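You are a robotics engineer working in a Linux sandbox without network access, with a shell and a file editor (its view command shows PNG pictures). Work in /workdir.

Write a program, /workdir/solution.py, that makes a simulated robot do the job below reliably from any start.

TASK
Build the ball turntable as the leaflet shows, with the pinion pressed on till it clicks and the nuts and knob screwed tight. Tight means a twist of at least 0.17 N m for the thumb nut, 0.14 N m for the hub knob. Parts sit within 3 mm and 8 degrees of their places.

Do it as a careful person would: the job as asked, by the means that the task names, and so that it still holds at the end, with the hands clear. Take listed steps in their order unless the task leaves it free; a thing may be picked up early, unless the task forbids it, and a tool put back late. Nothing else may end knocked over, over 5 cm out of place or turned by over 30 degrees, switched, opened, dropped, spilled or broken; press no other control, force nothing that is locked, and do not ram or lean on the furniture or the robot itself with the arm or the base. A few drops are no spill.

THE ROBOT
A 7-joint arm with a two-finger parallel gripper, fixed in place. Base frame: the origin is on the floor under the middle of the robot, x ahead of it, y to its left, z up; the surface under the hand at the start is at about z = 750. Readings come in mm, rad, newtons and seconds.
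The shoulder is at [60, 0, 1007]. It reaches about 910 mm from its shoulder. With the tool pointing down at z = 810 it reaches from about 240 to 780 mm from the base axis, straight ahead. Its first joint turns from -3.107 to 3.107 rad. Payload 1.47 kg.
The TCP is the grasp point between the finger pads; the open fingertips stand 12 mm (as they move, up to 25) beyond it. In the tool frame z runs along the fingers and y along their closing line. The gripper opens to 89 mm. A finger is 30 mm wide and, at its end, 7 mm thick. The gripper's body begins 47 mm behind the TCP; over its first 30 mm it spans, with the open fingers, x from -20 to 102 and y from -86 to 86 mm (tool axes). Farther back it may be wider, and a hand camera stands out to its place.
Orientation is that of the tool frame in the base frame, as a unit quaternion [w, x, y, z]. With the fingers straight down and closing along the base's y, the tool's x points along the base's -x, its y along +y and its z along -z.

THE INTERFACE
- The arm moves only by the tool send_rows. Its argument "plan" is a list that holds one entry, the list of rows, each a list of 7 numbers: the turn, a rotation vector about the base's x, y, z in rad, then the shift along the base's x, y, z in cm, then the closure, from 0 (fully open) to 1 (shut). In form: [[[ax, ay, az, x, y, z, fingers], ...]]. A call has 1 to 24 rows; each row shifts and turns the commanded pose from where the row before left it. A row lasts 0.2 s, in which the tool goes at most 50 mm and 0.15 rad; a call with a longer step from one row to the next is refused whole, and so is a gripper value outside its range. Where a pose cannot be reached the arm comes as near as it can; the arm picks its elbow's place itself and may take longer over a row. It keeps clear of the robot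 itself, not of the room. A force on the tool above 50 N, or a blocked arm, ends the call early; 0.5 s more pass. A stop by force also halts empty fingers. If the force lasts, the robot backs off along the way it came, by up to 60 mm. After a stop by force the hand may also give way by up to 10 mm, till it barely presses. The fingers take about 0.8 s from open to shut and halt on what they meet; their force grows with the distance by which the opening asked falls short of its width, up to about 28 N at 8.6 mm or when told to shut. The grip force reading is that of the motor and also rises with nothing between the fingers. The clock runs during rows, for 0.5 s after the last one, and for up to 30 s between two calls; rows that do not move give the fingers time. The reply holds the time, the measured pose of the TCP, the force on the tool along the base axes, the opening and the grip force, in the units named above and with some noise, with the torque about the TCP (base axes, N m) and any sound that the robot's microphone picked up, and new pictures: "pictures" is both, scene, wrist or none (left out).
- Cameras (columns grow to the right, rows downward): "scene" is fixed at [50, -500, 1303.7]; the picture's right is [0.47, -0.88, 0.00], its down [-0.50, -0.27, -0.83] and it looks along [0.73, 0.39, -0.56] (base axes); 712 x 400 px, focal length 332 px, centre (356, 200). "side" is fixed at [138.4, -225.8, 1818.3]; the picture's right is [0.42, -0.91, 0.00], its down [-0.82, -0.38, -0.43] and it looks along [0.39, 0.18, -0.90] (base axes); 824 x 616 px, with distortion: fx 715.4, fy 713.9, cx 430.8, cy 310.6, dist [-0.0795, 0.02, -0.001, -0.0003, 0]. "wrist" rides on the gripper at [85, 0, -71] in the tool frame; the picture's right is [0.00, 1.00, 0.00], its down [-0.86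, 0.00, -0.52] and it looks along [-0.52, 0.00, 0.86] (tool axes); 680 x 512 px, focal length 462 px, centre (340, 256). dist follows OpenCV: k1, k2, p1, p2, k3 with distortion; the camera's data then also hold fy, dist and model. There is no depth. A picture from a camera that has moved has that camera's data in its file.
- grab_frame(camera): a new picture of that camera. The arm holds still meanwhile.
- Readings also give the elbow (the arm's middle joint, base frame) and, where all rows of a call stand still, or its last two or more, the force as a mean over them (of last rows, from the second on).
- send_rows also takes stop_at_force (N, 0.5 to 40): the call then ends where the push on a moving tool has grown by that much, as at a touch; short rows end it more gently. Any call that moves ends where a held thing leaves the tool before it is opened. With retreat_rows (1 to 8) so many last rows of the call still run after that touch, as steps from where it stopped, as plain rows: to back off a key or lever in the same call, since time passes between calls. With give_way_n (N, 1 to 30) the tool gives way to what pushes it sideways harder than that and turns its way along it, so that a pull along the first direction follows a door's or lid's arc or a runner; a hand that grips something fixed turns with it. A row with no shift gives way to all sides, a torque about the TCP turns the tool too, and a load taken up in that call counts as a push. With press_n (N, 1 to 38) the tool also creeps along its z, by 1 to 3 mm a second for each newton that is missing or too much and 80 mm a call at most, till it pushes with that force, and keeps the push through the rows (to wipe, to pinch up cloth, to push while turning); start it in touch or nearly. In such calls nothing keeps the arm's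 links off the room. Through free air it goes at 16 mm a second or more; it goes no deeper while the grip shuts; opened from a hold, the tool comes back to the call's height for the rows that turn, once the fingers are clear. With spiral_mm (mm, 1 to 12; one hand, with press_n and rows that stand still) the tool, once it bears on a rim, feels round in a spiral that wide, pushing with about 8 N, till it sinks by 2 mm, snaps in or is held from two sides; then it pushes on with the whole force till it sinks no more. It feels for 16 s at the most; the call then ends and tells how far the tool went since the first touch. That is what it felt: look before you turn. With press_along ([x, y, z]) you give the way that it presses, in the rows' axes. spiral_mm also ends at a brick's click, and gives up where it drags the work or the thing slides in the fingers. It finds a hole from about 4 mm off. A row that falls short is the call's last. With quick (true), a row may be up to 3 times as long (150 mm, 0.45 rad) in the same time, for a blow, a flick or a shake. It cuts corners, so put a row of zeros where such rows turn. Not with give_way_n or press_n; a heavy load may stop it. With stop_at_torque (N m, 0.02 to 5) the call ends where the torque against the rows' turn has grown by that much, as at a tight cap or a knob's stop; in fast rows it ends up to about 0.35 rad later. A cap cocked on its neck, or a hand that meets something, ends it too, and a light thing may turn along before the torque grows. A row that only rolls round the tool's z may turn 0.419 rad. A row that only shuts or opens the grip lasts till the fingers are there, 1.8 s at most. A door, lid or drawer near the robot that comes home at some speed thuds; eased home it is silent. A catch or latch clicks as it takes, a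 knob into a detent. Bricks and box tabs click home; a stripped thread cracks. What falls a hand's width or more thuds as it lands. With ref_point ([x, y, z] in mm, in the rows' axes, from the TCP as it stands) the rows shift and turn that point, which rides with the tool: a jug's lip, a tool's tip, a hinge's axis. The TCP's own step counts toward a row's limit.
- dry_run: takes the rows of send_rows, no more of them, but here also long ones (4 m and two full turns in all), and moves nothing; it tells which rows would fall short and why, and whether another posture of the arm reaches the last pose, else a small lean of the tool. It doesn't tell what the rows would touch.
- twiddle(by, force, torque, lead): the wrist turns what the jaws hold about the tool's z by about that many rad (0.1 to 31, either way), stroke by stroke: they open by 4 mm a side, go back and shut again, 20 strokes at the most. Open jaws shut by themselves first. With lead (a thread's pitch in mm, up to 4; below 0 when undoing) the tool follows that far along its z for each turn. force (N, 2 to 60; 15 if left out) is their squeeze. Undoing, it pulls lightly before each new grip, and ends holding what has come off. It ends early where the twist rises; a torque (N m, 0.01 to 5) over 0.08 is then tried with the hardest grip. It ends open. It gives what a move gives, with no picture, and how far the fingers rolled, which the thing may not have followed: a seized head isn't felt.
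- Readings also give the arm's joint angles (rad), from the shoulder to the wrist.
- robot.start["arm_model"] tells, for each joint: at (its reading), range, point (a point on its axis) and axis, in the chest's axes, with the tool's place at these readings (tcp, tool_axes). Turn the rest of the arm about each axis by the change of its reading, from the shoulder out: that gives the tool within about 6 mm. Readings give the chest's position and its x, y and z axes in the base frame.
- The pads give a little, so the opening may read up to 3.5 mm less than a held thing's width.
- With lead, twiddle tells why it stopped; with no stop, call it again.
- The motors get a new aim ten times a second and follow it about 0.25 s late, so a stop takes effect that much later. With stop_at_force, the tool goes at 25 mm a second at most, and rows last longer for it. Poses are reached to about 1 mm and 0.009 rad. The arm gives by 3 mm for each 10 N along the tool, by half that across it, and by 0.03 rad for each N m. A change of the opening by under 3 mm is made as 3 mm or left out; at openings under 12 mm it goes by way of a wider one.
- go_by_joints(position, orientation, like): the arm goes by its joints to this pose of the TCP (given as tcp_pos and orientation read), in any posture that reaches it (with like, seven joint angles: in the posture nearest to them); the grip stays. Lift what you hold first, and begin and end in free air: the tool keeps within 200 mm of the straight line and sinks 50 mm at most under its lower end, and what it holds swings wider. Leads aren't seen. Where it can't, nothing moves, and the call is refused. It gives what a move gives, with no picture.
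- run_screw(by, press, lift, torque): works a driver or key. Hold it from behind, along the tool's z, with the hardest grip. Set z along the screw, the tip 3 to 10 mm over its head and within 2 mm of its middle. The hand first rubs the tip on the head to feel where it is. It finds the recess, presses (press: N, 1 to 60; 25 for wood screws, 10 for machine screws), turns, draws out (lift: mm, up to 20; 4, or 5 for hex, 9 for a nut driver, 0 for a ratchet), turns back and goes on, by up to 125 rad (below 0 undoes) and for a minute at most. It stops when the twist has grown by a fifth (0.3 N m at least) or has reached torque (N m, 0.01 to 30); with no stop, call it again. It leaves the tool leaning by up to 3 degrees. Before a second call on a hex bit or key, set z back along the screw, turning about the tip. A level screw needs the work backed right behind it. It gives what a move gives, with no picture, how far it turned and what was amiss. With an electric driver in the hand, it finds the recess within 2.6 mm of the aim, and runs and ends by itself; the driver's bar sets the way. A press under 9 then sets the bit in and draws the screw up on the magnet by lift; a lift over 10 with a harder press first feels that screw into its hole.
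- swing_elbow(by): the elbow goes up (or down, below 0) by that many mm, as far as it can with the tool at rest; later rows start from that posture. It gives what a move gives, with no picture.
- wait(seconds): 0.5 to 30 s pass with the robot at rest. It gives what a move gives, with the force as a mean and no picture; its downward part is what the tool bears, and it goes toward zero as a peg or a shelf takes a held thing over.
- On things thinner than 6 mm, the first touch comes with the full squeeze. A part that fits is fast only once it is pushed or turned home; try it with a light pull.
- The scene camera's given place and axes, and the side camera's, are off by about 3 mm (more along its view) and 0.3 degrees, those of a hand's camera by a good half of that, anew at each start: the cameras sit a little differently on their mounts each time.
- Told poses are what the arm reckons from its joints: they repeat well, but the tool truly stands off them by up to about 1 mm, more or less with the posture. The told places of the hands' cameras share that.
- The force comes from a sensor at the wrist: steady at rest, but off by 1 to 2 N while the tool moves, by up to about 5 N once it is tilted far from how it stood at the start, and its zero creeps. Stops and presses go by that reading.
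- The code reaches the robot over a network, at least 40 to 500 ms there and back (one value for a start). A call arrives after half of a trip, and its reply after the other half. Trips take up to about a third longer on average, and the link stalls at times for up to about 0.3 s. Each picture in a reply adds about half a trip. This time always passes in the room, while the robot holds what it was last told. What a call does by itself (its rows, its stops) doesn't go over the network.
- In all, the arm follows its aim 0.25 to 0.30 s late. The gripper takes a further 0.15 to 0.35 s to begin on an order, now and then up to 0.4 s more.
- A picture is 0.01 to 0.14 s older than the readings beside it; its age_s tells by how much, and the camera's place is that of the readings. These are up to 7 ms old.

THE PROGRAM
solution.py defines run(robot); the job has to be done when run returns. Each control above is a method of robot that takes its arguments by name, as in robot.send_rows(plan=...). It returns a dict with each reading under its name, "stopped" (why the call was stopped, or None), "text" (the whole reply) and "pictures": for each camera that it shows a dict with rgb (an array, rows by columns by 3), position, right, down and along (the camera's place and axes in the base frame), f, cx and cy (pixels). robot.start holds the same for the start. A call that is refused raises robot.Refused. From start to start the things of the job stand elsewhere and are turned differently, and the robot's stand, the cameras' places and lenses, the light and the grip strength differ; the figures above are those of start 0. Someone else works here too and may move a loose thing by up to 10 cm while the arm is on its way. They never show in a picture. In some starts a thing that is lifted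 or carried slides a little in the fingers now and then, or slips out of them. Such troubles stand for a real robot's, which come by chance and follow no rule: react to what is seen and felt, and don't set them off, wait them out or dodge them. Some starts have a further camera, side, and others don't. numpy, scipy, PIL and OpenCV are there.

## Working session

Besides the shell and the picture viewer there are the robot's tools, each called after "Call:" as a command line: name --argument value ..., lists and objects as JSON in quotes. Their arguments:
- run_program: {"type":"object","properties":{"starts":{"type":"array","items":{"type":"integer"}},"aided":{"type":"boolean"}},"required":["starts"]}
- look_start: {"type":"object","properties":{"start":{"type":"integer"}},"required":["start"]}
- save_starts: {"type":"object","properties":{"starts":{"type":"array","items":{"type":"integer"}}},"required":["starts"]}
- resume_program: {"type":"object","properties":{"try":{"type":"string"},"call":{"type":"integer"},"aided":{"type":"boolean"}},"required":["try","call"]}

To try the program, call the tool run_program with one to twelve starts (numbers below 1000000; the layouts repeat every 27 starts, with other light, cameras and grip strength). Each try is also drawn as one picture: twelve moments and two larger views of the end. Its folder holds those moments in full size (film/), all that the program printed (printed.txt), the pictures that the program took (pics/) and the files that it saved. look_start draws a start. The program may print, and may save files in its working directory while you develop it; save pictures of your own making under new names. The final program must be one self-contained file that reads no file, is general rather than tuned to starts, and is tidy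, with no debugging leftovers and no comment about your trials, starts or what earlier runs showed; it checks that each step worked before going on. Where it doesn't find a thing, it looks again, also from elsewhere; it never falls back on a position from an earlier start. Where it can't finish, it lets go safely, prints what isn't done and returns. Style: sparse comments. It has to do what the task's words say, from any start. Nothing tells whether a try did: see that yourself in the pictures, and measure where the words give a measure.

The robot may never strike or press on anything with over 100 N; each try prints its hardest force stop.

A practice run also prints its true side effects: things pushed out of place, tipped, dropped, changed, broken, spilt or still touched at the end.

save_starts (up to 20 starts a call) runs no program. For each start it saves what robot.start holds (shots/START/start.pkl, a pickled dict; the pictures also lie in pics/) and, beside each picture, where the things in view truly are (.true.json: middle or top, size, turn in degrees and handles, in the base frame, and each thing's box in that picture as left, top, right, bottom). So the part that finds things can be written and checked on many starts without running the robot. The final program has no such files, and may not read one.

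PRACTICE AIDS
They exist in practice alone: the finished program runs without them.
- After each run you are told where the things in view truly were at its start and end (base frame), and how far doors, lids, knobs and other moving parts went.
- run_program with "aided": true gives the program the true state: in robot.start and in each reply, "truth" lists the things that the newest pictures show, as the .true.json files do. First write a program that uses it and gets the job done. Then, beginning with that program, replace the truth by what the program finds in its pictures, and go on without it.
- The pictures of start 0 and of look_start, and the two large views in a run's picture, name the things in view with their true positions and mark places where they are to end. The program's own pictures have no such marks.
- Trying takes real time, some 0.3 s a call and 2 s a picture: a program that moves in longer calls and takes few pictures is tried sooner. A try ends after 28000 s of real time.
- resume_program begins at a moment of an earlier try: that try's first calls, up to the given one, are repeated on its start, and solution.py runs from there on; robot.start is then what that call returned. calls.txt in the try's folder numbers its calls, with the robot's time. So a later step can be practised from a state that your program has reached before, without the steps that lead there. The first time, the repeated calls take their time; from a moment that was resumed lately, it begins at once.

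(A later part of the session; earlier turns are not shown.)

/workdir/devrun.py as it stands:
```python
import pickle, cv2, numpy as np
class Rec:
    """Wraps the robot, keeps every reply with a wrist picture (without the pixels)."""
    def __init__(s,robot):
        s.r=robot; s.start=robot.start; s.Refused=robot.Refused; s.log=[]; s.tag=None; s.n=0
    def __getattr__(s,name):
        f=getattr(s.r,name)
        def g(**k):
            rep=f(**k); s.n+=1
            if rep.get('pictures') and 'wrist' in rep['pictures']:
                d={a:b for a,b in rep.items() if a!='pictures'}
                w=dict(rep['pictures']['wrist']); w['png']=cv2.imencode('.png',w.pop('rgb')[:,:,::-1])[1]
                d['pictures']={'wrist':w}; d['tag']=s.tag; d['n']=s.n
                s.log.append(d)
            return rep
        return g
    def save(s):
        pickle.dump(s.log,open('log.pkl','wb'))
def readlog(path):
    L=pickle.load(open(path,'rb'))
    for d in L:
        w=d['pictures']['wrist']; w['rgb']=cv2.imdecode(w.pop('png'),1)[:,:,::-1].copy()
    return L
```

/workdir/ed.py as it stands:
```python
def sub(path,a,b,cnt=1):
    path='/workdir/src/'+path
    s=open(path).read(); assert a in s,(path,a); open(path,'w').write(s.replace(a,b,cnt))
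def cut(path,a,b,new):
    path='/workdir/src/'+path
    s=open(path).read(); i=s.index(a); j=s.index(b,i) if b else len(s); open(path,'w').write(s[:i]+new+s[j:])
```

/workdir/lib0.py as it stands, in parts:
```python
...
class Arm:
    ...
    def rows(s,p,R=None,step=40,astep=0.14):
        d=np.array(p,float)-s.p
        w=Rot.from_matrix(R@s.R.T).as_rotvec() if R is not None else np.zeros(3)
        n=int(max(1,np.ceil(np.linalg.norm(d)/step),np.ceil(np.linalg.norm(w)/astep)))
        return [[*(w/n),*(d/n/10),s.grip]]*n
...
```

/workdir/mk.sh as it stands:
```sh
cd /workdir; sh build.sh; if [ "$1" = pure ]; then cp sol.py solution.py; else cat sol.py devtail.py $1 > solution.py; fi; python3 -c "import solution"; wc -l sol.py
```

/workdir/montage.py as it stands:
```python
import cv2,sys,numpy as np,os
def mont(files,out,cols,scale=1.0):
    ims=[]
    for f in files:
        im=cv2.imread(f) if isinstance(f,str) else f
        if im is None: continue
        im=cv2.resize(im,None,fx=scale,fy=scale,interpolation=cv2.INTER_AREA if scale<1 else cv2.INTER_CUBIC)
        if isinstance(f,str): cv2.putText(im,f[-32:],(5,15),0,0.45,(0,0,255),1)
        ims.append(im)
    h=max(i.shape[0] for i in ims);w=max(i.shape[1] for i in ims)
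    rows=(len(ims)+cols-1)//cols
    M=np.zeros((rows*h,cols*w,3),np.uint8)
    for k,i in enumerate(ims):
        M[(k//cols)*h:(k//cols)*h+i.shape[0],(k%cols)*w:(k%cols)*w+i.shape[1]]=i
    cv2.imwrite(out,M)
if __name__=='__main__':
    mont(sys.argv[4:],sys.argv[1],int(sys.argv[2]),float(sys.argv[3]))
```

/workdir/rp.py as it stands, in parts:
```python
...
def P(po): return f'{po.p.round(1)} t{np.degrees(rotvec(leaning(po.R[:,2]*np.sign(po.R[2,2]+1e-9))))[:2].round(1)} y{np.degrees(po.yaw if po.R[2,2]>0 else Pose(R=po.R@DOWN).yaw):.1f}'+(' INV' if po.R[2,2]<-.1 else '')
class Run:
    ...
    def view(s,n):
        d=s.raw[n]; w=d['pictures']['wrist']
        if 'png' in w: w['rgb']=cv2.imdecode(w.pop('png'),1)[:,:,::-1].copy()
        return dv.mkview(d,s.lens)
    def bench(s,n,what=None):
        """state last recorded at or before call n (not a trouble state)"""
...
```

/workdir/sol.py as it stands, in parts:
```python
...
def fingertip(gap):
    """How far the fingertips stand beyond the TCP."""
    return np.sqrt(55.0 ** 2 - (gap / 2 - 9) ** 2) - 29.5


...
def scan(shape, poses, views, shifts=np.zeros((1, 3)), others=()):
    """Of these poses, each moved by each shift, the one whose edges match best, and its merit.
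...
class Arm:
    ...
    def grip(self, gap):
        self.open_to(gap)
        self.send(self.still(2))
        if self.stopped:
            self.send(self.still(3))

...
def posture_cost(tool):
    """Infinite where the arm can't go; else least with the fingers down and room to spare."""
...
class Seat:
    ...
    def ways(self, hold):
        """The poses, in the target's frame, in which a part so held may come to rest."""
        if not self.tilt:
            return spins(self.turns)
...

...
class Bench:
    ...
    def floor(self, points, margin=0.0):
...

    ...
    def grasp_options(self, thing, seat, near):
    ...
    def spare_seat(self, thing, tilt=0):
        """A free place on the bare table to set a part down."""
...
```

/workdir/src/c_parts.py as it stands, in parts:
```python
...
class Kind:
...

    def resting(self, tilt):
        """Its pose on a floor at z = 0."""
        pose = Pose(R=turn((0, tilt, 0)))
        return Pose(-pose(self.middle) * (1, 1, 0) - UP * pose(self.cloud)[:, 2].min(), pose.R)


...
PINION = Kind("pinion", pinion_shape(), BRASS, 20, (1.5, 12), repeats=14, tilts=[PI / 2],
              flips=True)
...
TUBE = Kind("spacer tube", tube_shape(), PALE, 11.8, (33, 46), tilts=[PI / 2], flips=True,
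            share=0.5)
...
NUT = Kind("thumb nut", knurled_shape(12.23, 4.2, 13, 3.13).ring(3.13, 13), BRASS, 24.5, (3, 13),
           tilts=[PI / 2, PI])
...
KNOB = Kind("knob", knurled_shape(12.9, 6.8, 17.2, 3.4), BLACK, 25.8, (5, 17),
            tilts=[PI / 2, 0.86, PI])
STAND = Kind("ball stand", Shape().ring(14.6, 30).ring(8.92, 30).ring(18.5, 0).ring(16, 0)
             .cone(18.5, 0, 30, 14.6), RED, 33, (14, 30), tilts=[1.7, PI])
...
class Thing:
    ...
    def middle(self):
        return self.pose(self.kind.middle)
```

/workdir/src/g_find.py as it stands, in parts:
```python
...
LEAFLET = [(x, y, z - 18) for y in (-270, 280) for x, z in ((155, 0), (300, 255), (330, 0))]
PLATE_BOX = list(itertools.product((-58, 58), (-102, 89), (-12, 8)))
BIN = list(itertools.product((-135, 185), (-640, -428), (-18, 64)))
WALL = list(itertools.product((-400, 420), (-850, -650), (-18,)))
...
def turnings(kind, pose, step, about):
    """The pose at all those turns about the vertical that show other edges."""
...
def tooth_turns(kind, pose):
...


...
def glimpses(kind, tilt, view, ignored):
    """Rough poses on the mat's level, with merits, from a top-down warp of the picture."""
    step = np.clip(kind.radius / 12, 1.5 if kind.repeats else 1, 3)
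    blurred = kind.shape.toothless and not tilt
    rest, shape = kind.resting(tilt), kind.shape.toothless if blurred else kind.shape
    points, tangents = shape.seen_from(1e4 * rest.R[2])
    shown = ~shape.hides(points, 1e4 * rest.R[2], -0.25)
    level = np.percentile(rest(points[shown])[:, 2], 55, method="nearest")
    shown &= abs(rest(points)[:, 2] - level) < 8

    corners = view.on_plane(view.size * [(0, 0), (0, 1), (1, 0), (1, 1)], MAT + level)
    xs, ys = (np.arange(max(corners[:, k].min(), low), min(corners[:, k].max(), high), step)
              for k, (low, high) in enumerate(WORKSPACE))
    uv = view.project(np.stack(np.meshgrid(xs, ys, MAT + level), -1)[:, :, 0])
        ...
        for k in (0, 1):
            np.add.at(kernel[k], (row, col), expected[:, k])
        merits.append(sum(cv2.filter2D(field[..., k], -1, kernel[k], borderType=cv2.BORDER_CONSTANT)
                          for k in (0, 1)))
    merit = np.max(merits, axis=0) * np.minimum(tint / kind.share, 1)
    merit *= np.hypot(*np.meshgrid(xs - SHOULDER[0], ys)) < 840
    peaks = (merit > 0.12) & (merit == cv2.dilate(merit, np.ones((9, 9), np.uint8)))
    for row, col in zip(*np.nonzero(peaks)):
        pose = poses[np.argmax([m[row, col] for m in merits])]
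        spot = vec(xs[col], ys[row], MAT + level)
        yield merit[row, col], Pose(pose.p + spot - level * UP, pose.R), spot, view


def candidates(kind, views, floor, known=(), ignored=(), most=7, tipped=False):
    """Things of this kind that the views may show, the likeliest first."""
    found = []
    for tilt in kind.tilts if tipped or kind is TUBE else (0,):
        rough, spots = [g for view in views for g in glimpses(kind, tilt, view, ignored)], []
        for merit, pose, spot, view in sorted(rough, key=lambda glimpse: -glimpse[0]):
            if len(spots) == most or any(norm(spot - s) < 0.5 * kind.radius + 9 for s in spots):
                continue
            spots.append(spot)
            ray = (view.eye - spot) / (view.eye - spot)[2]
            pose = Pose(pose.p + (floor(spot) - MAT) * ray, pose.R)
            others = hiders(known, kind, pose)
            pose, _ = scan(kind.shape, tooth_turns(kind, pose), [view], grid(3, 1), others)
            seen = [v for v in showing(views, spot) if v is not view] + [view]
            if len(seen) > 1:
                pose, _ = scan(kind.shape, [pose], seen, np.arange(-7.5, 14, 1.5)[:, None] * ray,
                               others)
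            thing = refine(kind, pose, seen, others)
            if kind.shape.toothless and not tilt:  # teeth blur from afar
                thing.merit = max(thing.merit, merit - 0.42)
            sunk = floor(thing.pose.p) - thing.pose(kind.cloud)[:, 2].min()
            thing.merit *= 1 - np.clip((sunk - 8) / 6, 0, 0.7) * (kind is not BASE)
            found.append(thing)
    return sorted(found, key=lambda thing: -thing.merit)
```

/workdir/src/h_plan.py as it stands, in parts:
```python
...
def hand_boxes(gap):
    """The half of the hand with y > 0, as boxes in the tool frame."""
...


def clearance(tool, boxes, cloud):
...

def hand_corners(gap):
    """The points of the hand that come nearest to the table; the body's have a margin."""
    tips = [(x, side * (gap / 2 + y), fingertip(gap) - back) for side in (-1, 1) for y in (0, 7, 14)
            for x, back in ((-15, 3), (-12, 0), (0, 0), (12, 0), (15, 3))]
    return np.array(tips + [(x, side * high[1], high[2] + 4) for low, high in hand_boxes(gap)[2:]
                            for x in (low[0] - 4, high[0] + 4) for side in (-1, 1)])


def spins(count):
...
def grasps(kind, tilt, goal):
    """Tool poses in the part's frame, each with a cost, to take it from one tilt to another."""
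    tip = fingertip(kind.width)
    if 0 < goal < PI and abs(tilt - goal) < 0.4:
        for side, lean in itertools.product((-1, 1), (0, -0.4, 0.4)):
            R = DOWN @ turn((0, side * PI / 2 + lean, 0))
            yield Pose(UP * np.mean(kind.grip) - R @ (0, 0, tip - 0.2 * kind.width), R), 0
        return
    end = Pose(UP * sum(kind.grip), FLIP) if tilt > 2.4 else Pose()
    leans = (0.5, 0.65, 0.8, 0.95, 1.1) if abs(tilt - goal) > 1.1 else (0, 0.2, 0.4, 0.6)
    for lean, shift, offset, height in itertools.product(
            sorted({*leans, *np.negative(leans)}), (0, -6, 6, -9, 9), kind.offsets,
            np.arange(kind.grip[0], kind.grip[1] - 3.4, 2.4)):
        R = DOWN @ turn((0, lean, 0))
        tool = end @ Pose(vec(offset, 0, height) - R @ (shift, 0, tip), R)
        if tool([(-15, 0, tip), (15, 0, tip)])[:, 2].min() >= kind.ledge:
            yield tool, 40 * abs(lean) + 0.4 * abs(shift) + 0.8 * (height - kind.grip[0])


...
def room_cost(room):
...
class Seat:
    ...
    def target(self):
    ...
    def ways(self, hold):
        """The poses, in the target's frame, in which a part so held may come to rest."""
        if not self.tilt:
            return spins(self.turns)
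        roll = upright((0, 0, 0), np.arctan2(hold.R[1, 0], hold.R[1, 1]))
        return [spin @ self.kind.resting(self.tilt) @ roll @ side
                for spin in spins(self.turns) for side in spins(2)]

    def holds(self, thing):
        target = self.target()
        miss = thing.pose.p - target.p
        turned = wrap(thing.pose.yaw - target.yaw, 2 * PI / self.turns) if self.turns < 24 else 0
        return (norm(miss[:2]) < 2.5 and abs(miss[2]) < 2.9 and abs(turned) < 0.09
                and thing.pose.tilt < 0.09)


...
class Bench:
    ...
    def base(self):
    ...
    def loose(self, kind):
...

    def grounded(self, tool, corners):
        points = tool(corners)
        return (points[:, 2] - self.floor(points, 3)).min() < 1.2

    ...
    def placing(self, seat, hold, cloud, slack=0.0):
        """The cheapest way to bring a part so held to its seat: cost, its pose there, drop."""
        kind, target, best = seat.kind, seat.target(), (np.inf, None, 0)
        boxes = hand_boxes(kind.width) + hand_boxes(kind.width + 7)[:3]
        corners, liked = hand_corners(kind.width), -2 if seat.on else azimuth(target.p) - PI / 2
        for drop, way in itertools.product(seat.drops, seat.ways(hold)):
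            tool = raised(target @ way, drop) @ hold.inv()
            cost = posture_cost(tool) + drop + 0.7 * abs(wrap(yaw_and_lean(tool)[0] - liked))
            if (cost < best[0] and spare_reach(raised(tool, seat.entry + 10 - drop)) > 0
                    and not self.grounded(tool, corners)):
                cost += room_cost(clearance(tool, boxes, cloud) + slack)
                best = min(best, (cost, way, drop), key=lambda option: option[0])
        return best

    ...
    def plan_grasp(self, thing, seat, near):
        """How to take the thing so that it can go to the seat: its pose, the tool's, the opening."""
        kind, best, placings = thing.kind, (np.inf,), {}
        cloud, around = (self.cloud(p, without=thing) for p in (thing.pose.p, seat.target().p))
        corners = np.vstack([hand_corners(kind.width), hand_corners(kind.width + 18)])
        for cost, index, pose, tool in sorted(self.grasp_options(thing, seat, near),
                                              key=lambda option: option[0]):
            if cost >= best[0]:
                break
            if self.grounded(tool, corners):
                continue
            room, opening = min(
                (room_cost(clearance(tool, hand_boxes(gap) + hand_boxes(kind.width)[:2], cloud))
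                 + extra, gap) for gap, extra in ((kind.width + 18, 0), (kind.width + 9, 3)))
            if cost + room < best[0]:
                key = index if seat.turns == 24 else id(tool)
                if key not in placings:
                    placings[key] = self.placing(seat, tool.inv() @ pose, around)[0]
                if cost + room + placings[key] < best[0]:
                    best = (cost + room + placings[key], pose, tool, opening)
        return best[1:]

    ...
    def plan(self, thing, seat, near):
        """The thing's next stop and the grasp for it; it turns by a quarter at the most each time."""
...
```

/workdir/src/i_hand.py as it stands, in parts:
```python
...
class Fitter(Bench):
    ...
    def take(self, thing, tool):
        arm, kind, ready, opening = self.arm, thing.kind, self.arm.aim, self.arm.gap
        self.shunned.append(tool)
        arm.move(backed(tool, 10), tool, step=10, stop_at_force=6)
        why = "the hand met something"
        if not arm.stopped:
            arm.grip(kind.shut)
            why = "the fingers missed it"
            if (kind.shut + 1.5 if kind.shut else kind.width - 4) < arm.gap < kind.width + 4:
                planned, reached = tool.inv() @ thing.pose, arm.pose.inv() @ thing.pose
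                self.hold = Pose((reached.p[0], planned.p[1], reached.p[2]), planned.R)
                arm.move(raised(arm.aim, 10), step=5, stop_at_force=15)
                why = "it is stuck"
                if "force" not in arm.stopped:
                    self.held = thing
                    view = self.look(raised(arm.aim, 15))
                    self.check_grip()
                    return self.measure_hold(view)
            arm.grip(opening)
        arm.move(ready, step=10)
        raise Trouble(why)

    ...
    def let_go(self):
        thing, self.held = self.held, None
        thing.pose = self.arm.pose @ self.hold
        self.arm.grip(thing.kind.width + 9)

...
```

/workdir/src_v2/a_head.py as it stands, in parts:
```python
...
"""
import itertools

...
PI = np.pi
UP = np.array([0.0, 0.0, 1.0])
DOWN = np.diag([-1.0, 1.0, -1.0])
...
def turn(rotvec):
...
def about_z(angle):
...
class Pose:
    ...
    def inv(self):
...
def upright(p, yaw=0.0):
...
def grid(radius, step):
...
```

```bash
cd /workdir && cat > e.py <<'EOF'
from ed import *
sub('c_parts.py','''    def resting(self, tilt):
''','''    def span(self, hold):
        """How far apart the pads are with the part so held."""
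        return self.height if abs(hold.R[1, 2]) > 0.7 else self.width

    def resting(self, tilt):
''')
sub('g_find.py','''            pose, _ = scan(kind.shape, tooth_turns(kind, pose), [view], grid(3, 1), others)
''','''            poses, reach = tooth_turns(kind, pose), 3
            if tilt and kind is not TUBE:
                poses, reach = turnings(kind, pose, 1.5, kind.middle), 10
            pose, _ = scan(kind.shape, poses, [view], grid(reach, 1), others)
''')
cut('h_plan.py','''    if 0 < goal < PI and abs''','''    end = Pose(UP''','''    if 0 < goal < PI and abs(tilt - goal) < 0.4:
        for side in (-PI / 2, PI / 2):
            for lean in (0, -0.4, 0.4):
                R = DOWN @ turn((0, side + lean, 0))
                yield Pose(UP * np.mean(kind.grip) - R @ (0, 0, tip - 0.2 * kind.width), R), 0
            R = DOWN @ turn((0, side, 0)) @ about_z(PI / 2)
            yield Pose(kind.middle - R @ (0, 0, fingertip(kind.height) - 0.2 * kind.width), R), 3
        return
''')
cut('h_plan.py','''        roll = upright((0, 0, 0), np.arctan2(hold''','''    def holds(''','''        roll = upright((0, 0, 0), -np.arctan2(hold.R[2, 1], hold.R[2, 0]))
        return [spin @ self.kind.resting(self.tilt) @ roll for spin in spins(self.turns)]

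''')
sub('h_plan.py','''        kind, target, best = seat.kind, seat.target(), (np.inf, None, 0)
        boxes = hand_boxes(kind.width) + hand_boxes(kind.width + 7)[:3]
        corners, liked = hand_corners(kind.width), -2''','''        span, target, best = seat.kind.span(hold), seat.target(), (np.inf, None, 0)
        boxes = hand_boxes(span) + hand_boxes(span + 7)[:3]
        corners, liked = hand_corners(span), -2''')
sub('h_plan.py','''        corners = np.vstack([hand_corners(kind.width), hand_corners(kind.width + 18)])
''','')
sub('h_plan.py','''            if self.grounded(tool, corners):
                continue
            room, opening = min(
                (room_cost(clearance(tool, hand_boxes(gap) + hand_boxes(kind.width)[:2], cloud))
                 + extra, gap) for gap, extra in ((kind.width + 18, 0), (kind.width + 9, 3)))
''','''            hold = tool.inv() @ pose
            span = kind.span(hold)
            if self.grounded(tool, span) or self.grounded(tool, span + 18):
                continue
            room, opening = min(
                (room_cost(clearance(tool, hand_boxes(gap) + hand_boxes(span)[:2], cloud)) + extra,
                 gap) for gap, extra in ((span + 18, 0), (span + 9, 3)))
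''')
sub('h_plan.py','self.placing(seat, tool.inv() @ pose, around)','self.placing(seat, hold, around)')
sub('h_plan.py','''        corners, liked = hand_corners(span), -2''','''        liked = -2''')
sub('h_plan.py','not self.grounded(tool, corners)','not self.grounded(tool, span)')
sub('h_plan.py','''    def grounded(self, tool, corners):
        points = tool(corners)
''','''    def grounded(self, tool, gap):
        points = tool(hand_corners(gap))
''')
sub('h_plan.py','''def hand_corners(gap):''','''@functools.lru_cache
def hand_corners(gap):''')
sub('a_head.py','import itertools','import functools\nimport itertools')
sub('i_hand.py','''            if (kind.shut + 1.5 if kind.shut else kind.width - 4) < arm.gap < kind.width + 4:
                planned, reached = tool.inv() @ thing.pose, arm.pose.inv() @ thing.pose
''','''            planned, reached = tool.inv() @ thing.pose, arm.pose.inv() @ thing.pose
            span = kind.span(planned)
            if (kind.shut + 1.5 if kind.shut else span - 4) < arm.gap < span + 4:
''')
sub('i_hand.py','self.arm.grip(thing.kind.width + 9)','self.arm.grip(thing.kind.span(self.hold) + 9)')
EOF
python3 e.py && sh mk.sh && cat > v.py <<'EOF'
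from rp import *
import time
ims=[]
for run,s,ns,kind in (('020',77,[77,78,79,80,81],PINION),('021',5,[61],PINION),('021',5,range(196,201),PINION),('021',5,range(196,201),NUT),('021',5,range(196,201),KNOB),('021',5,range(196,201),STAND),('021',0,range(160,166),STAND),('021',11,range(195,204),KNOB)):
    r=Run(run,s); ns=[n for n in ns if n in r.raw]; vs=[r.view(n) for n in ns]; b=r.bench(ns[0])
    ign=[b.base.pose(x) for x in (LEAFLET,BIN,WALL,PLATE_BOX)]
    t0=time.time()
    c=candidates(kind,vs,b.floor,[b.base],ign,tipped=True)
    print(run,s,ns,kind.name,f'{time.time()-t0:.1f}s',[(t.middle.round().astype(int).tolist(),round(float(t.pose.tilt),2),round(float(t.merit),2)) for t in c[:7]])
r=Run('020',89); b=r.bench(366,'measure'); 
t=max(b.loose(STAND),key=lambda t:t.pose.tilt); seat=next(s for s in b.seats if s.kind is STAND and not s.thing)
n=max(k for k in r.raw if k<=366)
t0=time.time(); stop,pose,tool,op=b.plan(t,seat,r.view(n).tool); print(stop.tilt,stop.at,P(tool),op,time.time()-t0)
EOF
python3 v.py; python3 t10.py "c['t']>0" 2>&1 | sed 's/np.float64//g' | cut -c1-150
```

```text
1633 sol.py
020 77 [77, 78, 79, 80, 81] pinion 2.7s [([682, 76, 764], 0.0, 0.34), ([686, 184, 765], 0.0, 0.34), ([666, 261, 770], 0.0, 0.09), ([505, -86, 781], 1.57, 0.08), ([416, -289, 772], 1.57, 0.07), ([500, -67, 767], 1.57, 0.06), ([397, -143, 754], 1.57, 0.06)]
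021 5 [61] pinion 0.9s [([292, 249, 761], 1.57, 0.26), ([400, 115, 757], 0.0, 0.26), ([405, 118, 761], 1.57, 0.19), ([292, 246, 756], 0.0, 0.19), ([438, 248, 761], 1.57, 0.06), ([438, 222, 761], 1.57, 0.05), ([321, 256, 761], 1.57, 0.04)]
021 5 [196, 197, 198, 199, 200] pinion 2.4s [([523, 254, 769], 0.0, 0.45), ([400, 115, 757], 0.0, 0.28), ([292, 250, 756], 0.0, 0.21), ([334, -296, 756], 0.0, 0.12), ([515, 250, 774], 1.57, 0.08), ([676, 143, 768], 0.0, 0.06), ([531, 244, 761], 1.57, 0.06)]
021 5 [196, 197, 198, 199, 200] thumb nut 9.5s [([400, 115, 756], 0.0, 0.73), ([400, 115, 760], 3.06, 0.53), ([292, 249, 756], 0.0, 0.41), ([327, -301, 756], 0.46, 0.37), ([632, -339, 772], 0.29, 0.34), ([289, 249, 756], 3.14, 0.31), ([407, 26, 770], 0.28, 0.31)]
021 5 [196, 197, 198, 199, 200] knob 16.4s [([513, -189, 759], 0.0, 0.63), ([513, -191, 761], 0.72, 0.61), ([513, -189, 765], 3.14, 0.59), ([514, -192, 763], 1.47, 0.34), ([509, -190, 762], 1.57, 0.18), ([492, -242, 758], 0.0, 0.11), ([492, -173, 759], 0.86, 0.11)]
021 5 [196, 197, 198, 199, 200] ball stand 5.4s [([529, -260, 772], 0.0, 0.67), ([419, -46, 765], 1.7, 0.57), ([526, -255, 773], 3.14, 0.53), ([399, -168, 767], 1.75, 0.53), ([529, -262, 766], 1.78, 0.43), ([419, -46, 766], 2.97, 0.43), ([402, -166, 774], 3.04, 0.42)]
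021 0 [161, 162, 163, 164, 165] ball stand 4.9s [([390, -163, 765], 1.7, 0.67), ([421, -292, 763], 0.0, 0.65), ([422, -285, 767], 3.02, 0.51), ([321, 42, 765], 1.7, 0.5), ([327, 45, 765], 2.97, 0.41), ([392, -158, 766], 3.14, 0.38), ([323, 43, 765], 0.0, 0.31)]
021 11 [196, 199, 200, 201, 202, 203] knob 17.2s [([401, -183, 758], 0.22, 0.77), ([402, -184, 761], 0.66, 0.59), ([402, -181, 767], 3.14, 0.49), ([403, -181, 769], 1.44, 0.27), ([492, -212, 757], 0.0, 0.12), ([492, -144, 758], 0.86, 0.09), ([570, 315, 755], 3.14, 0.07)]
1.7 [405.64 107.04 750.  ] [639.5  43.7 790.5] t[-5.4  5. ] y137.7 INV 48.0 0.6539621353149414
021 0 [34, 35] thumb nut 3.14 [(True, (3.08)), (True, (3.11))]  3.141592653589793 lean 0.03 rel 0.00 hold [ 0.  -0.  17.2] 1.2s
021 0 [65, 66] ball stand 1.7 [(True, (1.7)), (True, (1.7))]  0 lean 0.65 rel 1.10 hold [-10.8  -0.   33.5] 0.7s
021 4 [20, 22] thumb nut 3.14 [(True, (3.14)), (True, (3.14))]  1.5707963267948966 lean 0.65 rel 0.65 hold [ 1.   0.  18.9] 1.2s
021 4 [49, 50] knob 3.14 [(True, (2.84)), (True, (2.83))]  1.5707963267948966 lean 0.18 rel 0.50 hold [-5.8  0.  14.7] 1.6s
021 5 [20, 22] thumb nut 1.57 [(True, (1.59)), (True, (1.57))]  1.5707963267948966 lean 0.00 rel 1.57 hold [-8.   0.  20.5] 0.3s
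021 5 [47, 50] knob 3.14 [(True, (3.14)), (True, (3.14))]  1.5707963267948966 lean 0.50 rel 0.50 hold [-4.7 -0.  16.8] 2.6s
021 5 [62, 64] pinion 1.57 [(True, (1.57)), (True, (1.57))]  0 lean 0.62 rel 0.95 hold [-11.1   0.   29.2] 0.4s
021 5 [92, 93] ball stand 1.7 [(True, (1.7)), (True, (1.7))]  0 lean 1.05 rel 0.65 hold [ 2.5  0.  36.1] 2.0s
021 5 [106, 109] ball stand 1.7 [(True, (1.71)), (True, (1.7))]  0 lean 0.60 rel 1.10 hold [-12.5   0.   31.3] 1.7s
021 5 [150, 151] spacer tube 1.57 [(True, (1.59)), (True, (1.59))]  seat lean 0.45 rel 1.10 hold [-23.4   0.   40.4] 2.2s
021 11 [53, 54] knob 0.86 [(True, (0.0)), (True, (0.77))]  0 lean 0.17 rel 0.60 hold [ 8.8 -0.  29.5] 0.9s
019 35 [323, 324] knob 0.86 [(True, (0.0)), (True, (0.8))]  0 lean 0.26 rel 0.60 hold [-5.5  0.  33.4] 1.0s
/workdir/t10.py:20: RuntimeWarning: invalid value encountered in arccos
  s=f"{'seat' if stop is seat else stop.tilt} lean {np.arccos(-tool.R[2,2]):.2f} rel {np.arccos(abs(h.R[2,2])):.2f} hold {h.p.round(1)} {time.time()-t
019 62 [272, 273] knob 0.86 [(True, (0.0)), (True, (0.76))]  seat lean 0.76 rel nan hold [ 0.   0.  32.8] 0.9s
019 62 [300, 301] knob 0.86 [(True, (0.0)), (True, (0.77))]  0 lean 0.23 rel 0.60 hold [-5.5  0.  33.4] 0.9s
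019 35 [440, 441] knob 0.86 [(True, (0.05)), (True, (0.81))]  0 lean 0.43 rel 0.40 hold [-3.1 -0.  32.2] 1.1s
020 89 [143, 144] spacer tube 1.57 [(True, (1.57)), (True, (1.57))]  seat lean 0.47 rel 1.10 hold [20.4  0.  40.4] 0.7s
020 89 [156, 157] spacer tube 1.57 [(True, (1.59)), (True, (1.59))]  seat lean 1.05 rel 0.50 hold [ 6.8  0.  54.4] 13.7s
019 35 [130, 134] spacer tube 1.57 [(True, (1.49)), (True, (1.51))]  seat lean 0.53 rel 1.10 hold [20.4  0.  40.4] 0.8s
019 35 [146, 147] spacer tube 1.57 [(True, (1.57)), (True, (1.61))]  seat lean 1.04 rel 0.50 hold [ 6.8  0.  54.4] 18.7s
019 62 [120, 125] spacer tube 1.57 [(True, (1.5)), (True, (1.57))]  seat lean 0.47 rel 1.10 hold [20.4  0.  40.4] 0.8s
019 62 [137, 138] spacer tube 1.57 [(True, (1.57)), (True, (1.57))]  seat lean 1.07 rel 0.50 hold [10.3 -0.  60.7] 13.5s
```

```bash
cd /workdir && cat > e.py <<'EOF'
from ed import *
sub('g_find.py','''    blurred = kind.shape.toothless and not tilt
    rest, shape = kind.resting(tilt), kind.shape.toothless if blurred else kind.shape
''','''    blurred = kind.shape.toothless
    rest, shape = kind.resting(0 if blurred else tilt), blurred or kind.shape
''')
sub('g_find.py','''        pose = poses[np.argmax([m[row, col] for m in merits])]
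''','''        pose = kind.resting(tilt) if blurred else poses[np.argmax([m[row, col] for m in merits])]
''')
sub('g_find.py','''            if tilt and kind is not TUBE:
''','''            if tilt and kind.shape.toothless:
''')
EOF
python3 e.py && sh mk.sh && python3 v.py | cut -c1-250
```

```text
1633 sol.py
020 77 [77, 78, 79, 80, 81] pinion 1.9s [([483, 481, 761], 1.57, 0.35), ([682, 76, 764], 0.0, 0.34), ([686, 184, 765], 0.0, 0.34), ([687, 178, 762], 1.57, 0.22), ([685, 81, 762], 1.57, 0.2), ([664, 256, 767], 1.57, 0.12), ([666, 261, 770], 0.0, 0.09)
021 5 [61] pinion 0.8s [([400, 115, 757], 0.0, 0.26), ([291, 249, 761], 1.6, 0.25), ([292, 246, 756], 0.0, 0.19), ([406, 118, 762], 1.57, 0.19), ([439, 221, 761], 1.57, 0.05), ([436, 175, 761], 1.57, 0.04), ([438, 188, 761], 1.57, 0.03)]
021 5 [196, 197, 198, 199, 200] pinion 1.6s [([523, 254, 769], 0.0, 0.45), ([400, 115, 757], 0.0, 0.28), ([292, 250, 756], 0.0, 0.21), ([291, 249, 761], 1.59, 0.21), ([325, -297, 762], 1.55, 0.21), ([401, 110, 753], 1.57, 0.16), ([334, -296, 756], 0.
021 5 [196, 197, 198, 199, 200] thumb nut 8.7s [([400, 115, 756], 0.0, 0.73), ([400, 115, 760], 3.06, 0.53), ([292, 249, 756], 0.0, 0.41), ([327, -301, 756], 0.46, 0.37), ([632, -339, 772], 0.29, 0.34), ([289, 249, 756], 3.14, 0.31), ([407, 26, 770],
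021 5 [196, 197, 198, 199, 200] knob 15.2s [([513, -189, 759], 0.0, 0.63), ([513, -189, 765], 3.14, 0.59), ([515, -189, 760], 0.87, 0.5), ([506, -188, 773], 1.57, 0.14), ([512, -182, 760], 1.57, 0.13), ([492, -242, 758], 0.0, 0.11), ([514, 601, 763],
021 5 [196, 197, 198, 199, 200] ball stand 5.0s [([529, -260, 772], 0.0, 0.67), ([419, -46, 765], 1.7, 0.57), ([526, -255, 773], 3.14, 0.53), ([399, -168, 767], 1.75, 0.53), ([419, -46, 766], 2.97, 0.43), ([402, -166, 774], 3.04, 0.42), ([398, -169, 
021 0 [161, 162, 163, 164, 165] ball stand 4.2s [([390, -163, 765], 1.7, 0.67), ([421, -292, 763], 0.0, 0.65), ([422, -285, 767], 3.02, 0.51), ([321, 42, 765], 1.7, 0.5), ([327, 45, 765], 2.97, 0.41), ([392, -158, 766], 3.14, 0.38), ([323, 43, 765], 
021 11 [196, 199, 200, 201, 202, 203] knob 16.7s [([401, -183, 758], 0.22, 0.77), ([405, -182, 761], 0.86, 0.62), ([402, -181, 767], 3.14, 0.49), ([405, -183, 763], 1.57, 0.19), ([492, -212, 757], 0.0, 0.12), ([490, -215, 758], 0.86, 0.1), ([570, 315
1.7 [405.64 107.04 750.  ] [639.5  43.7 790.5] t[-5.4  5. ] y137.7 INV 48.0 0.5312798023223877
```

Call:
resume_program --try "021_start5" --call 200

```text
start 5: the program ran to its end; ended at 3048 s after 895 calls; force stops 0; side effects: none; picture: runs/022_start5/film.png
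truly, at the start (base frame, mm): pancake stepper middle [516.0, 356.0, 768.0], turned 150.0 degrees; double gear middle [612.0, 305.0, 765.0], turned 7.0 degrees; ball bearing middle [568.0, 215.0, 767.0], turned -90.0 degrees; big gear middle [667.0, 142.0, 774.0], turned 61.0 degrees; spacer tube middle [685.0, 280.0, 779.0], turned -90.0 degrees; spacer tube middle [685.0, 234.0, 779.0], turned -90.0 degrees; bridge plate middle [538.0, 155.0, 767.0], turned 0.0 degrees; round platter middle [640.0, -212.0, 766.0], turned -90.0 degrees; ball stand middle [695.0, -332.0, 771.0], turned -90.0 degrees; practice ball middle [463.0, 27.0, 776.0], turned -152.0 degrees; ball stand middle [627.0, -332.0, 771.0], turned -90.0 degrees; practice ball middle [397.0, -294.0, 770.0], turned 139.0 degrees; ball stand middle [570.0, -347.0, 771.0], turned -31.0 degrees; practice ball middle [470.0, -386.0, 770.0], turned -138.0 degrees; thumb nut middle [688.0, 20.0, 762.0], turned 44.0 degrees; thumb nut middle [682.0, -25.0, 762.0], turned -90.0 degrees
truly, at the end (base frame, mm): pancake stepper middle [581.0, 24.0, 786.0], turned -90.0 degrees; double gear middle [580.0, -13.0, 804.0], turned -15.0 degrees; ball bearing middle [580.0, -60.0, 799.0], turned -165.0 degrees; big gear middle [580.0, -60.0, 821.0], turned 31.0 degrees; spacer tube middle [538.0, -13.0, 791.0], turned -173.0 degrees; spacer tube middle [622.0, -13.0, 791.0], turned 137.0 degrees; bridge plate middle [580.0, -14.0, 816.0], turned 0.0 degrees; round platter middle [640.0, -212.0, 766.0], turned -90.0 degrees; ball stand middle [399.0, -167.0, 767.0], turned -44.0 degrees; practice ball middle [395.0, 23.0, 770.0], turned 23.0 degrees; ball stand middle [529.0, -258.0, 771.0], turned -96.0 degrees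; practice ball middle [397.0, -294.0, 770.0], turned 139.0 degrees; ball stand middle [418.0, -44.0, 767.0], turned 15.0 degrees; practice ball middle [623.0, -340.0, 776.0], turned -106.0 degrees; thumb nut middle [538.0, -13.0, 825.0], turned -80.0 degrees; thumb nut middle [374.0, 146.0, 756.0], turned 137.0 degrees
pinion: it isn't where it was seen
pinion: it isn't where it was seen
thumb nut: it slipped out of the fingers
thumb nut: it can't be taken the right way up
thumb nut: it can't be taken the right way up
thumb nut: it can't be taken the right way up
thumb nut: it can't be taken the right way up
thumb nut: it can't be taken the right way up
thumb nut: it can't be taken the right way up
thumb nut: it can't be taken the right way up
thumb nut: it can't be taken the right way up
thumb nut: it can't be taken the right way up
thumb nut: it can't be taken the right way up
thumb nut: it can't be taken the right way up
Stopped at thumb nut: it can't be taken the right way up. Not done: thumb nut, platter, knob, ball stand, ball stand, ball stand, ball, ball, ball.
```

```bash
cd /workdir && f=runs/022_start5/log.txt; grep -n "^==\|TROUBLE\|LIST\|DONE" $f | cut -c1-260 | head -40; echo; awk '/== pinion/,/DONE pinion/' $f | grep -v "^  #" | cut -c1-170
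```

```text
1:== base
10:LIST bridge [538 154 767] t0 m0.80; ball [ 623 -342  777] t0 m0.78; mb nut [401 115 756] t0 m0.73; ball [399  25 768] t0 m0.72; earing [366  51 753] t0 m0.71; ball [ 396 -296  768] t0 m0.71;  stand [ 529 -260  771] t1 m0.69; knob [ 513 -189  758] t0 m0.62; 
11:DONE base t=602 cpu=24
12:== bearing
43:DONE bearing t=660 cpu=28
44:== motor
76:DONE motor t=701 cpu=30
77:== double gear
106:DONE double gear t=734 cpu=32
107:== pinion
113:TROUBLE in approach it isn't where it was seen
120:LIST bridge [539 153 767] t0 m0.79; ball [ 623 -341  777] t0 m0.76; mb nut [401 115 756] t0 m0.75; ball [ 397 -296  768] t0 m0.73; ball [399  24 769] t0 m0.72;  stand [ 529 -259  772] t0 m0.67; knob [ 513 -188  759] t0 m0.64;  stand [ 399 -168  767] t100 m
128:TROUBLE in approach it isn't where it was seen
135:LIST ball [ 623 -342  776] t0 m0.80; bridge [538 154 766] t0 m0.79; mb nut [400 115 756] t0 m0.74; ball [ 396 -296  767] t0 m0.73; ball [399  25 769] t0 m0.71;  stand [ 529 -260  771] t0 m0.70;  stand [418 -46 765] t97 m0.68; knob [ 512 -189  758] t3 m0.62
219:DONE pinion t=973 cpu=130
220:== big gear
253:DONE big gear t=1017 cpu=135
254:== spacer tube
284:DONE spacer tube t=1070 cpu=152
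285:== spacer tube
353:DONE spacer tube t=1188 cpu=175
354:== bridge
390:DONE bridge t=1249 cpu=183
391:== thumb nut
438:DONE thumb nut t=1476 cpu=190
439:== thumb nut
456:TROUBLE in check_grip it slipped out of the fingers
462:LIST ball [ 623 -342  776] t0 m0.78; ball [ 396 -297  767] t0 m0.72; ball [399  24 768] t0 m0.71;  stand [ 529 -260  771] t1 m0.70; mb nut [423  44 752] t0 m0.67;  stand [418 -46 765] t97 m0.62; knob [ 513 -189  758] t0 m0.62; latter [ 640 -214  766] t0 m0
551:TROUBLE in bring it can't be taken the right way up
645:TROUBLE in bring it can't be taken the right way up
736:TROUBLE in bring it can't be taken the right way up
827:TROUBLE in bring it can't be taken the right way up
923:TROUBLE in bring it can't be taken the right way up
1014:TROUBLE in bring it can't be taken the right way up
1107:TROUBLE in bring it can't be taken the right way up
1198:TROUBLE in bring it can't be taken the right way up
1307:TROUBLE in bring it can't be taken the right way up
1406:TROUBLE in bring it can't be taken the right way up
1506:TROUBLE in bring it can't be taken the right way up
1507:TROUBLE in complete thumb nut: it can't be taken the right way up

== pinion
    meas pinion [ 335.1 -296.7  763.2] t[28.  83.8] y162.4 tilt 1.60 m 0.08 0.07 0.25
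    plan [ 345.7 -300.2  780.8] t[10.8 32.1] y161.5 INV 38 spare [375.3 206.1 750. ] 0.00
    MISS pinion [ 323.  -294.9  763.6] t[28.6 83.5] y1.4 tilt 1.54 m 0.31 0.10 0.29
TROUBLE in approach it isn't where it was seen
LIST bridge [539 153 767] t0 m0.79; ball [ 623 -341  777] t0 m0.76; mb nut [401 115 756] t0 m0.75; ball [ 397 -296  768] t0 m0.73; ball [399  24 769] t0 m0.72;  stand [ 5
    MISS pinion [ 334.9 -294.9  761.9] t[-58.6 -68.3] y139.6 tilt 1.54 m 0.05 0.13 0.18
    MISS pinion [ 329.4 -299.4  761.8] t[59.5 67.5] y119.0 tilt 1.54 m 0.16 0.10 0.07
TROUBLE in approach it isn't where it was seen
LIST ball [ 623 -342  776] t0 m0.80; bridge [538 154 766] t0 m0.79; mb nut [400 115 756] t0 m0.74; ball [ 396 -296  767] t0 m0.73; ball [399  25 769] t0 m0.71;  stand [ 5
    meas pinion [285.1 247.3 760.4] t[-1.1 90. ] y0.7 tilt 1.57 m 0.05 0.04 0.42
    NO PLAN
    plan [291.9 247.4 781.9] t[ 0. -0.] y0.7 INV 38 spare [375.3 206.1 750. ] 1.57
    meas pinion [285.2 250.1 760.4] t[ 0.  89.1] y7.3 tilt 1.56 m 0.42 0.03 0.42
    NO PLAN
    plan [291.6 250.1 782. ] t[-0.  -0.9] y-0.0 INV 38 spare [375.3 206.1 750. ] 1.57
    hold [ 5.5 -0.  22.2] sup 0.75 n 83 world [285.3 251.1 785.2] t[ 1.2 89. ] y6.6
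    hold [ 5.9  0.  22.3] sup 0.48 n 83 world [370.2 212.3 776.7] t[-77.5 -45.7] y-67.1
    lined up, height 8.3 drop 0 tool [374.9 207.  792. ] t[ 0.3 -0. ] y-59.3 INV
    meas pinion [365.1 207.9 760.1] t[-76.9 -46.6] y-79.1 tilt 1.57 m 0.48 0.05 0.42
    plan [378.5 185.8 777.6] t[52.5 31.8] y-58.8 INV 38 spare [375.3 206.1 750. ] 0.00
    meas pinion [365.2 208.  759.1] t[-76.4 -46.3] y-90.1 tilt 1.58 m 0.42 0.08 0.38
    plan [378.7 185.7 776.3] t[53.1 32.2] y-58.8 INV 38 spare [375.3 206.1 750. ] 0.00
    hold [-2.8 -0.1 31.8] sup 0.77 n 86 world [365.6 208.9 783.3] t[-76.5 -46.7] y-90.4
    hold [-2.9 -0.  32. ] sup 0.77 n 86 world [375.8 206.7 764.8] t[-0.2 -0.4] y-14.9
    lined up, height 7.2 drop 5 tool [363.8 219.8 784.1] t[-20.4 -19.6] y-46.7 INV
    meas pinion [376.5 207.5 751.8] t[-0.  0.] y-13.9 tilt 0.00 m 0.75 0.76 0.09
    plan [376.3 216.5 778.8] t[-0.  0.] y-88.9 INV 38 
    meas pinion [376.4 207.6 749.9] t[-0.  0.] y-13.9 tilt 0.00 m 0.71 0.71 0.13
    plan [376.3 216.7 776.9] t[-0.  0.] y-88.9 INV 38 
    hold [-8.8  0.  26.6] sup 0.98 n 62 world [376.4 208.3 774.9] t[0.2 0. ] y-13.9
    hold [-8.8 -0.  26.5] sup 0.87 n 62 world [580.2  20.8 815. ] t[-0.  -0.1] y-15.3
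    follow motor [580.5  20.  768.2] t[-0.1 -0. ] y-0.1 sup 0.77 n 129
    lined up, height 13.4 drop 0 tool [580.9  28.8 835. ] t[-0.2 -0.2] y-90.2 INV
    hold [-8.8  0.  26.6] sup 0.95 n 62 world [580.7  19.9 795. ] t[ 0.  -0.2] y-15.3
    height -0.1
    at_seat pinion [ 0.2 -0.3 -0.3] [580.7  19.6 794.9] t[-0.  0.] y10.8 m 0.57
DONE pinion t=973 cpu=130
```

```bash
cd /workdir && f=runs/022_start5/log.txt; n=$(grep -n "== thumb nut" $f | sed -n 2p | cut -d: -f1); tail -n +$n $f | head -150 | grep -v "^  #" | cut -c1-170
```

```text
== thumb nut
    meas thumb nut [ 335.9 -299.2  762.4] t[29.7 84.8] y160.7 tilt 1.57 m 0.17 0.18 0.33 0.05
    NO PLAN
    plan [ 328.4 -296.6  782.9] t[-0.  -0.1] y160.7 INV 42.5 spare [375.  146.2 750. ] 1.57
    meas thumb nut [ 335.7 -299.6  763.5] t[-30.  -84.8] y160.5 tilt 1.57 m 0.46 0.24 0.46 0.29
    NO PLAN
    plan [ 328.2 -296.9  784. ] t[0. 0.] y160.5 INV 42.5 spare [375.  146.2 750. ] 1.57
    hold [ 7.6  0.  21. ] sup 0.81 n 121 world [ 335.9 -300.1  788. ] t[-30.2 -84.7] y160.4
TROUBLE in check_grip it slipped out of the fingers
LIST ball [ 623 -342  776] t0 m0.78; ball [ 396 -297  767] t0 m0.72; ball [399  24 768] t0 m0.71;  stand [ 529 -260  771] t1 m0.70; mb nut [423  44 752] t0 m0.67;  stand 
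    meas thumb nut [422.8  45.2 763.6] t[-0. -0.] y-0.0 INV tilt 3.14 m 0.68 0.68 0.23 1.26
    NO PLAN
    plan [431.5  47.6 778.4] t[-0. -0.] y-165.0 INV 42.5 spare [375.  146.2 750. ] 3.14
    meas thumb nut [422.8  45.5 762.9] t[-0.1  0. ] y-0.0 INV tilt 3.14 m 1.19 0.57 0.18 1.19
    NO PLAN
    plan [431.5  47.8 780.1] t[-0.1  0. ] y-165.0 INV 42.5 spare [375.  146.2 750. ] 3.14
    hold [-9.6  0.  17.6] sup 0.74 n 140 world [423.4  44.4 787.1] t[-0.2  0.7] y0.2 INV
    hold [-9.7  0.1 17.7] sup 0.84 n 141 world [375.9 145.  777.9] t[-0.2  0.1] y101.7 INV
    lined up, height 7.7 drop 0 tool [371.4 153.6 788.6] t[0.8 0.6] y-63.3 INV
    meas thumb nut [375.4 145.3 764.6] t[-0. -0.] y101.6 INV tilt 3.14 m 1.24 0.71 0.21 1.23
    NO PLAN
    plan [375.4 145.3 779.4] t[-0. -0.] y-93.4 INV 42.5 spare [375.  146.2 750. ] 3.14
    meas thumb nut [375.4 145.4 763. ] t[-0.1 -0. ] y101.5 INV tilt 3.14 m 1.18 0.59 0.13 1.16
    NO PLAN
    plan [375.4 145.4 777.8] t[-0.1 -0. ] y-93.5 INV 42.5 spare [375.  146.2 750. ] 3.14
    hold [-0.6  0.  15.1] sup 0.66 n 133 world [374.7 145.4 787.9] t[ 0.2 -0.4] y101.7 INV
    hold [-0.5  0.  15.2] sup 0.76 n 133 world [374.1 146.4 777.8] t[-0.9 -0.6] y125.9 INV
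    lined up, height 7.7 drop 0 tool [374.6 146.6 785.9] t[0.5 0.2] y-68.9 INV
    meas thumb nut [374.7 146.1 764.4] t[-0. -0.] y126.1 INV tilt 3.14 m 1.22 0.72 0.21 1.24
    NO PLAN
    plan [374.7 146.1 779.2] t[-0. -0.] y-158.9 INV 42.5 spare [375.  146.2 750. ] 3.14
    meas thumb nut [374.5 146.4 763. ] t[-0.  0.] y126.1 INV tilt 3.14 m 1.18 0.60 0.11 1.14
    NO PLAN
    plan [374.5 146.4 777.8] t[-0.  0.] y-158.9 INV 42.5 spare [375.  146.2 750. ] 3.14
    hold [-0.1  0.  14.4] sup 0.71 n 133 world [374.4 146.6 788.2] t[-0.1  0. ] y126.3 INV
    hold [ 0.   0.  14.4] sup 0.78 n 134 world [374.2 147.4 777.9] t[-0.3 -0.4] y-135.4 INV
    lined up, height 7.5 drop 0 tool [374.8 146.1 784.9] t[1.  0.6] y-60.0 INV
    meas thumb nut [374.  147.1 764.3] t[-0. -0.] y-135.1 INV tilt 3.14 m 1.27 0.72 0.24 1.27
    NO PLAN
    plan [374.  147.1 779.2] t[-0. -0.] y-30.1 INV 42.5 spare [375.  146.2 750. ] 3.14
    meas thumb nut [374.1 147.4 763.6] t[-0.1 -0.1] y-135.1 INV tilt 3.14 m 1.27 0.64 0.19 1.26
    NO PLAN
    plan [374.1 147.4 778.4] t[-0.1 -0.1] y-30.1 INV 42.5 spare [375.  146.2 750. ] 3.14
    hold [ 0.5  0.  14.2] sup 0.81 n 132 world [373.6 147.8 788.5] t[-0.1 -0.7] y-135.0 INV
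    hold [ 0.4  0.1 14.5] sup 0.71 n 134 world [374.7 146.1 778. ] t[-0.2 -0.3] y-176.2 INV
    lined up, height 7.7 drop 0 tool [375.1 145.9 785.2] t[ 0.4 -0. ] y-71.2 INV
TROUBLE in bring it can't be taken the right way up
    meas thumb nut [374.9 145.9 764.8] t[-0. -0.] y-176.3 INV tilt 3.14 m 1.24 0.72 0.23 1.24
    NO PLAN
    plan [374.9 145.9 779.6] t[-0. -0.] y138.7 INV 42.5 spare [375.  146.2 750. ] 3.14
    meas thumb nut [375.1 146.1 763.9] t[-0.  0.] y-176.3 INV tilt 3.14 m 1.22 0.61 0.20 1.20
    NO PLAN
    plan [375.1 146.2 778.7] t[-0.  0.] y138.7 INV 42.5 spare [375.  146.2 750. ] 3.14
    hold [ 0.7 -0.  14.8] sup 0.76 n 133 world [375.8 146.8 788.6] t[0.1 0. ] y-176.2 INV
    hold [ 0.6  0.  15. ] sup 0.70 n 134 world [374.7 147.3 777.2] t[-0.3 -0.5] y-21.7 INV
    lined up, height 7.5 drop 0 tool [375.6 146.7 785.5] t[0.8 0.4] y-66.7 INV
    meas thumb nut [375.  147.1 764.2] t[-0. -0.] y-21.7 INV tilt 3.14 m 1.29 0.72 0.21 1.30
    NO PLAN
    plan [375.  147.1 779. ] t[-0. -0.] y53.3 INV 42.5 spare [375.  146.2 750. ] 3.14
    meas thumb nut [374.9 147.2 764.4] t[-0. -0.] y-21.7 INV tilt 3.14 m 1.21 0.58 0.20 1.21
    NO PLAN
    plan [374.9 147.2 779.2] t[-0. -0.] y53.3 INV 42.5 spare [375.  146.2 750. ] 3.14
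    hold [ 2.   0.  14.8] sup 0.70 n 135 world [373.  149.3 789.3] t[-0.4  0.3] y-21.8 INV
```

```bash
cd /workdir && cat > v.py <<'EOF'
from rp import *
import time,collections
r=Run('022',5); b=r.bench(max(r.raw)-20,'measure'); b.held=None
t=b.loose(NUT)[0]; near=r.view(max(r.raw)).tool; kind=NUT
print(P(t.pose),t.middle)
stop=b.spare_seat(t,PI/2); rows={}
for cost,i,pose,tool in b.grasp_options(t,stop,near):
    if cost==np.inf: continue
    hold=tool.inv()@pose
    def g(tool,gap):
        p=tool(hand_corners(gap)); h=p[:,2]-b.floor(p,3); return h[:30].min(),h[30:].min()
    if i not in rows:
        pl=[(posture_cost(stop.target()@w@hold.inv()),g(stop.target()@w@hold.inv(),24.5)) for w in stop.ways(hold)]
        rows[i]=(np.arctan2(hold.R[0,2],abs(hold.R[2,2])),hold.p,np.array(g(tool,24.5)),np.array(g(tool,42.5)),min(pl)[0],np.array(min(pl)[1]))
for i,v in sorted(rows.items()):
    if v[2][0]>0: print(i,f'{v[0]:.2f}',*v[1:4],f'{v[4]:.0f}',v[5])
EOF
python3 v.py
```

```text
[374.6 145.3 764.3] t[-0. -0.] y30.1 INV [374.65 145.3  757.78]
37 0.65 [-0.41  0.   16.97] [ 0.04 -8.37] [ 1.06 -8.37] 10 [-2.67 12.14]
38 0.65 [ 1.04  0.   18.88] [ 2.44 -5.97] [ 3.46 -5.97] 10 [-2.67 12.14]
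43 0.65 [ 2.59  0.   16.97] [ 1.86 -6.55] [ 2.88 -6.55] 10 [-5.06  9.75]
46 0.50 [-3.93  0.   18.21] [0.32 9.26] [1.44 9.26] inf [0.5  6.02]
51 0.50 [ 0.92  0.   16.1 ] [0.8  9.79] [1.92 9.79] inf [-4.76  0.75]
52 0.50 [ 2.07  0.   18.21] [ 3.2  12.19] [ 4.32 12.19] inf [-4.76  0.75]
57 0.50 [ 3.92  0.   16.1 ] [ 2.23 11.22] [ 3.36 11.22] inf [-7.39 -1.88]
58 0.50 [ 5.07  0.   18.21] [ 4.63 13.62] [ 5.76 13.62] inf [-7.39 -1.88]
61 -0.50 [ 3.93  0.   18.21] [ 0.32 28.38] [ 1.45 29.51] 11 [  0.5 -48. ]
63 -0.50 [-0.92  0.   16.1 ] [ 0.8  28.86] [ 1.92 29.98] 11 [ -4.76 -53.26]
64 -0.50 [-2.07  0.   18.21] [ 3.2  31.26] [ 4.32 32.38] 11 [ -4.76 -53.26]
69 -0.50 [-3.92  0.   16.1 ] [ 2.24 30.3 ] [ 3.36 31.42] 11 [ -7.39 -55.9 ]
70 -0.50 [-5.07  0.   18.21] [ 4.64 32.7 ] [ 5.76 33.82] 11 [ -7.39 -55.9 ]
78 -0.65 [ 0.41  0.   16.97] [ 0.05 23.62] [ 1.07 24.65] 9 [ -2.67 -35.53]
79 -0.65 [-1.04  0.   18.88] [ 2.45 26.02] [ 3.47 27.05] 9 [ -2.67 -35.53]
84 -0.65 [-2.59  0.   16.97] [ 1.86 25.44] [ 2.88 26.46] 9 [ -5.06 -37.92]
```

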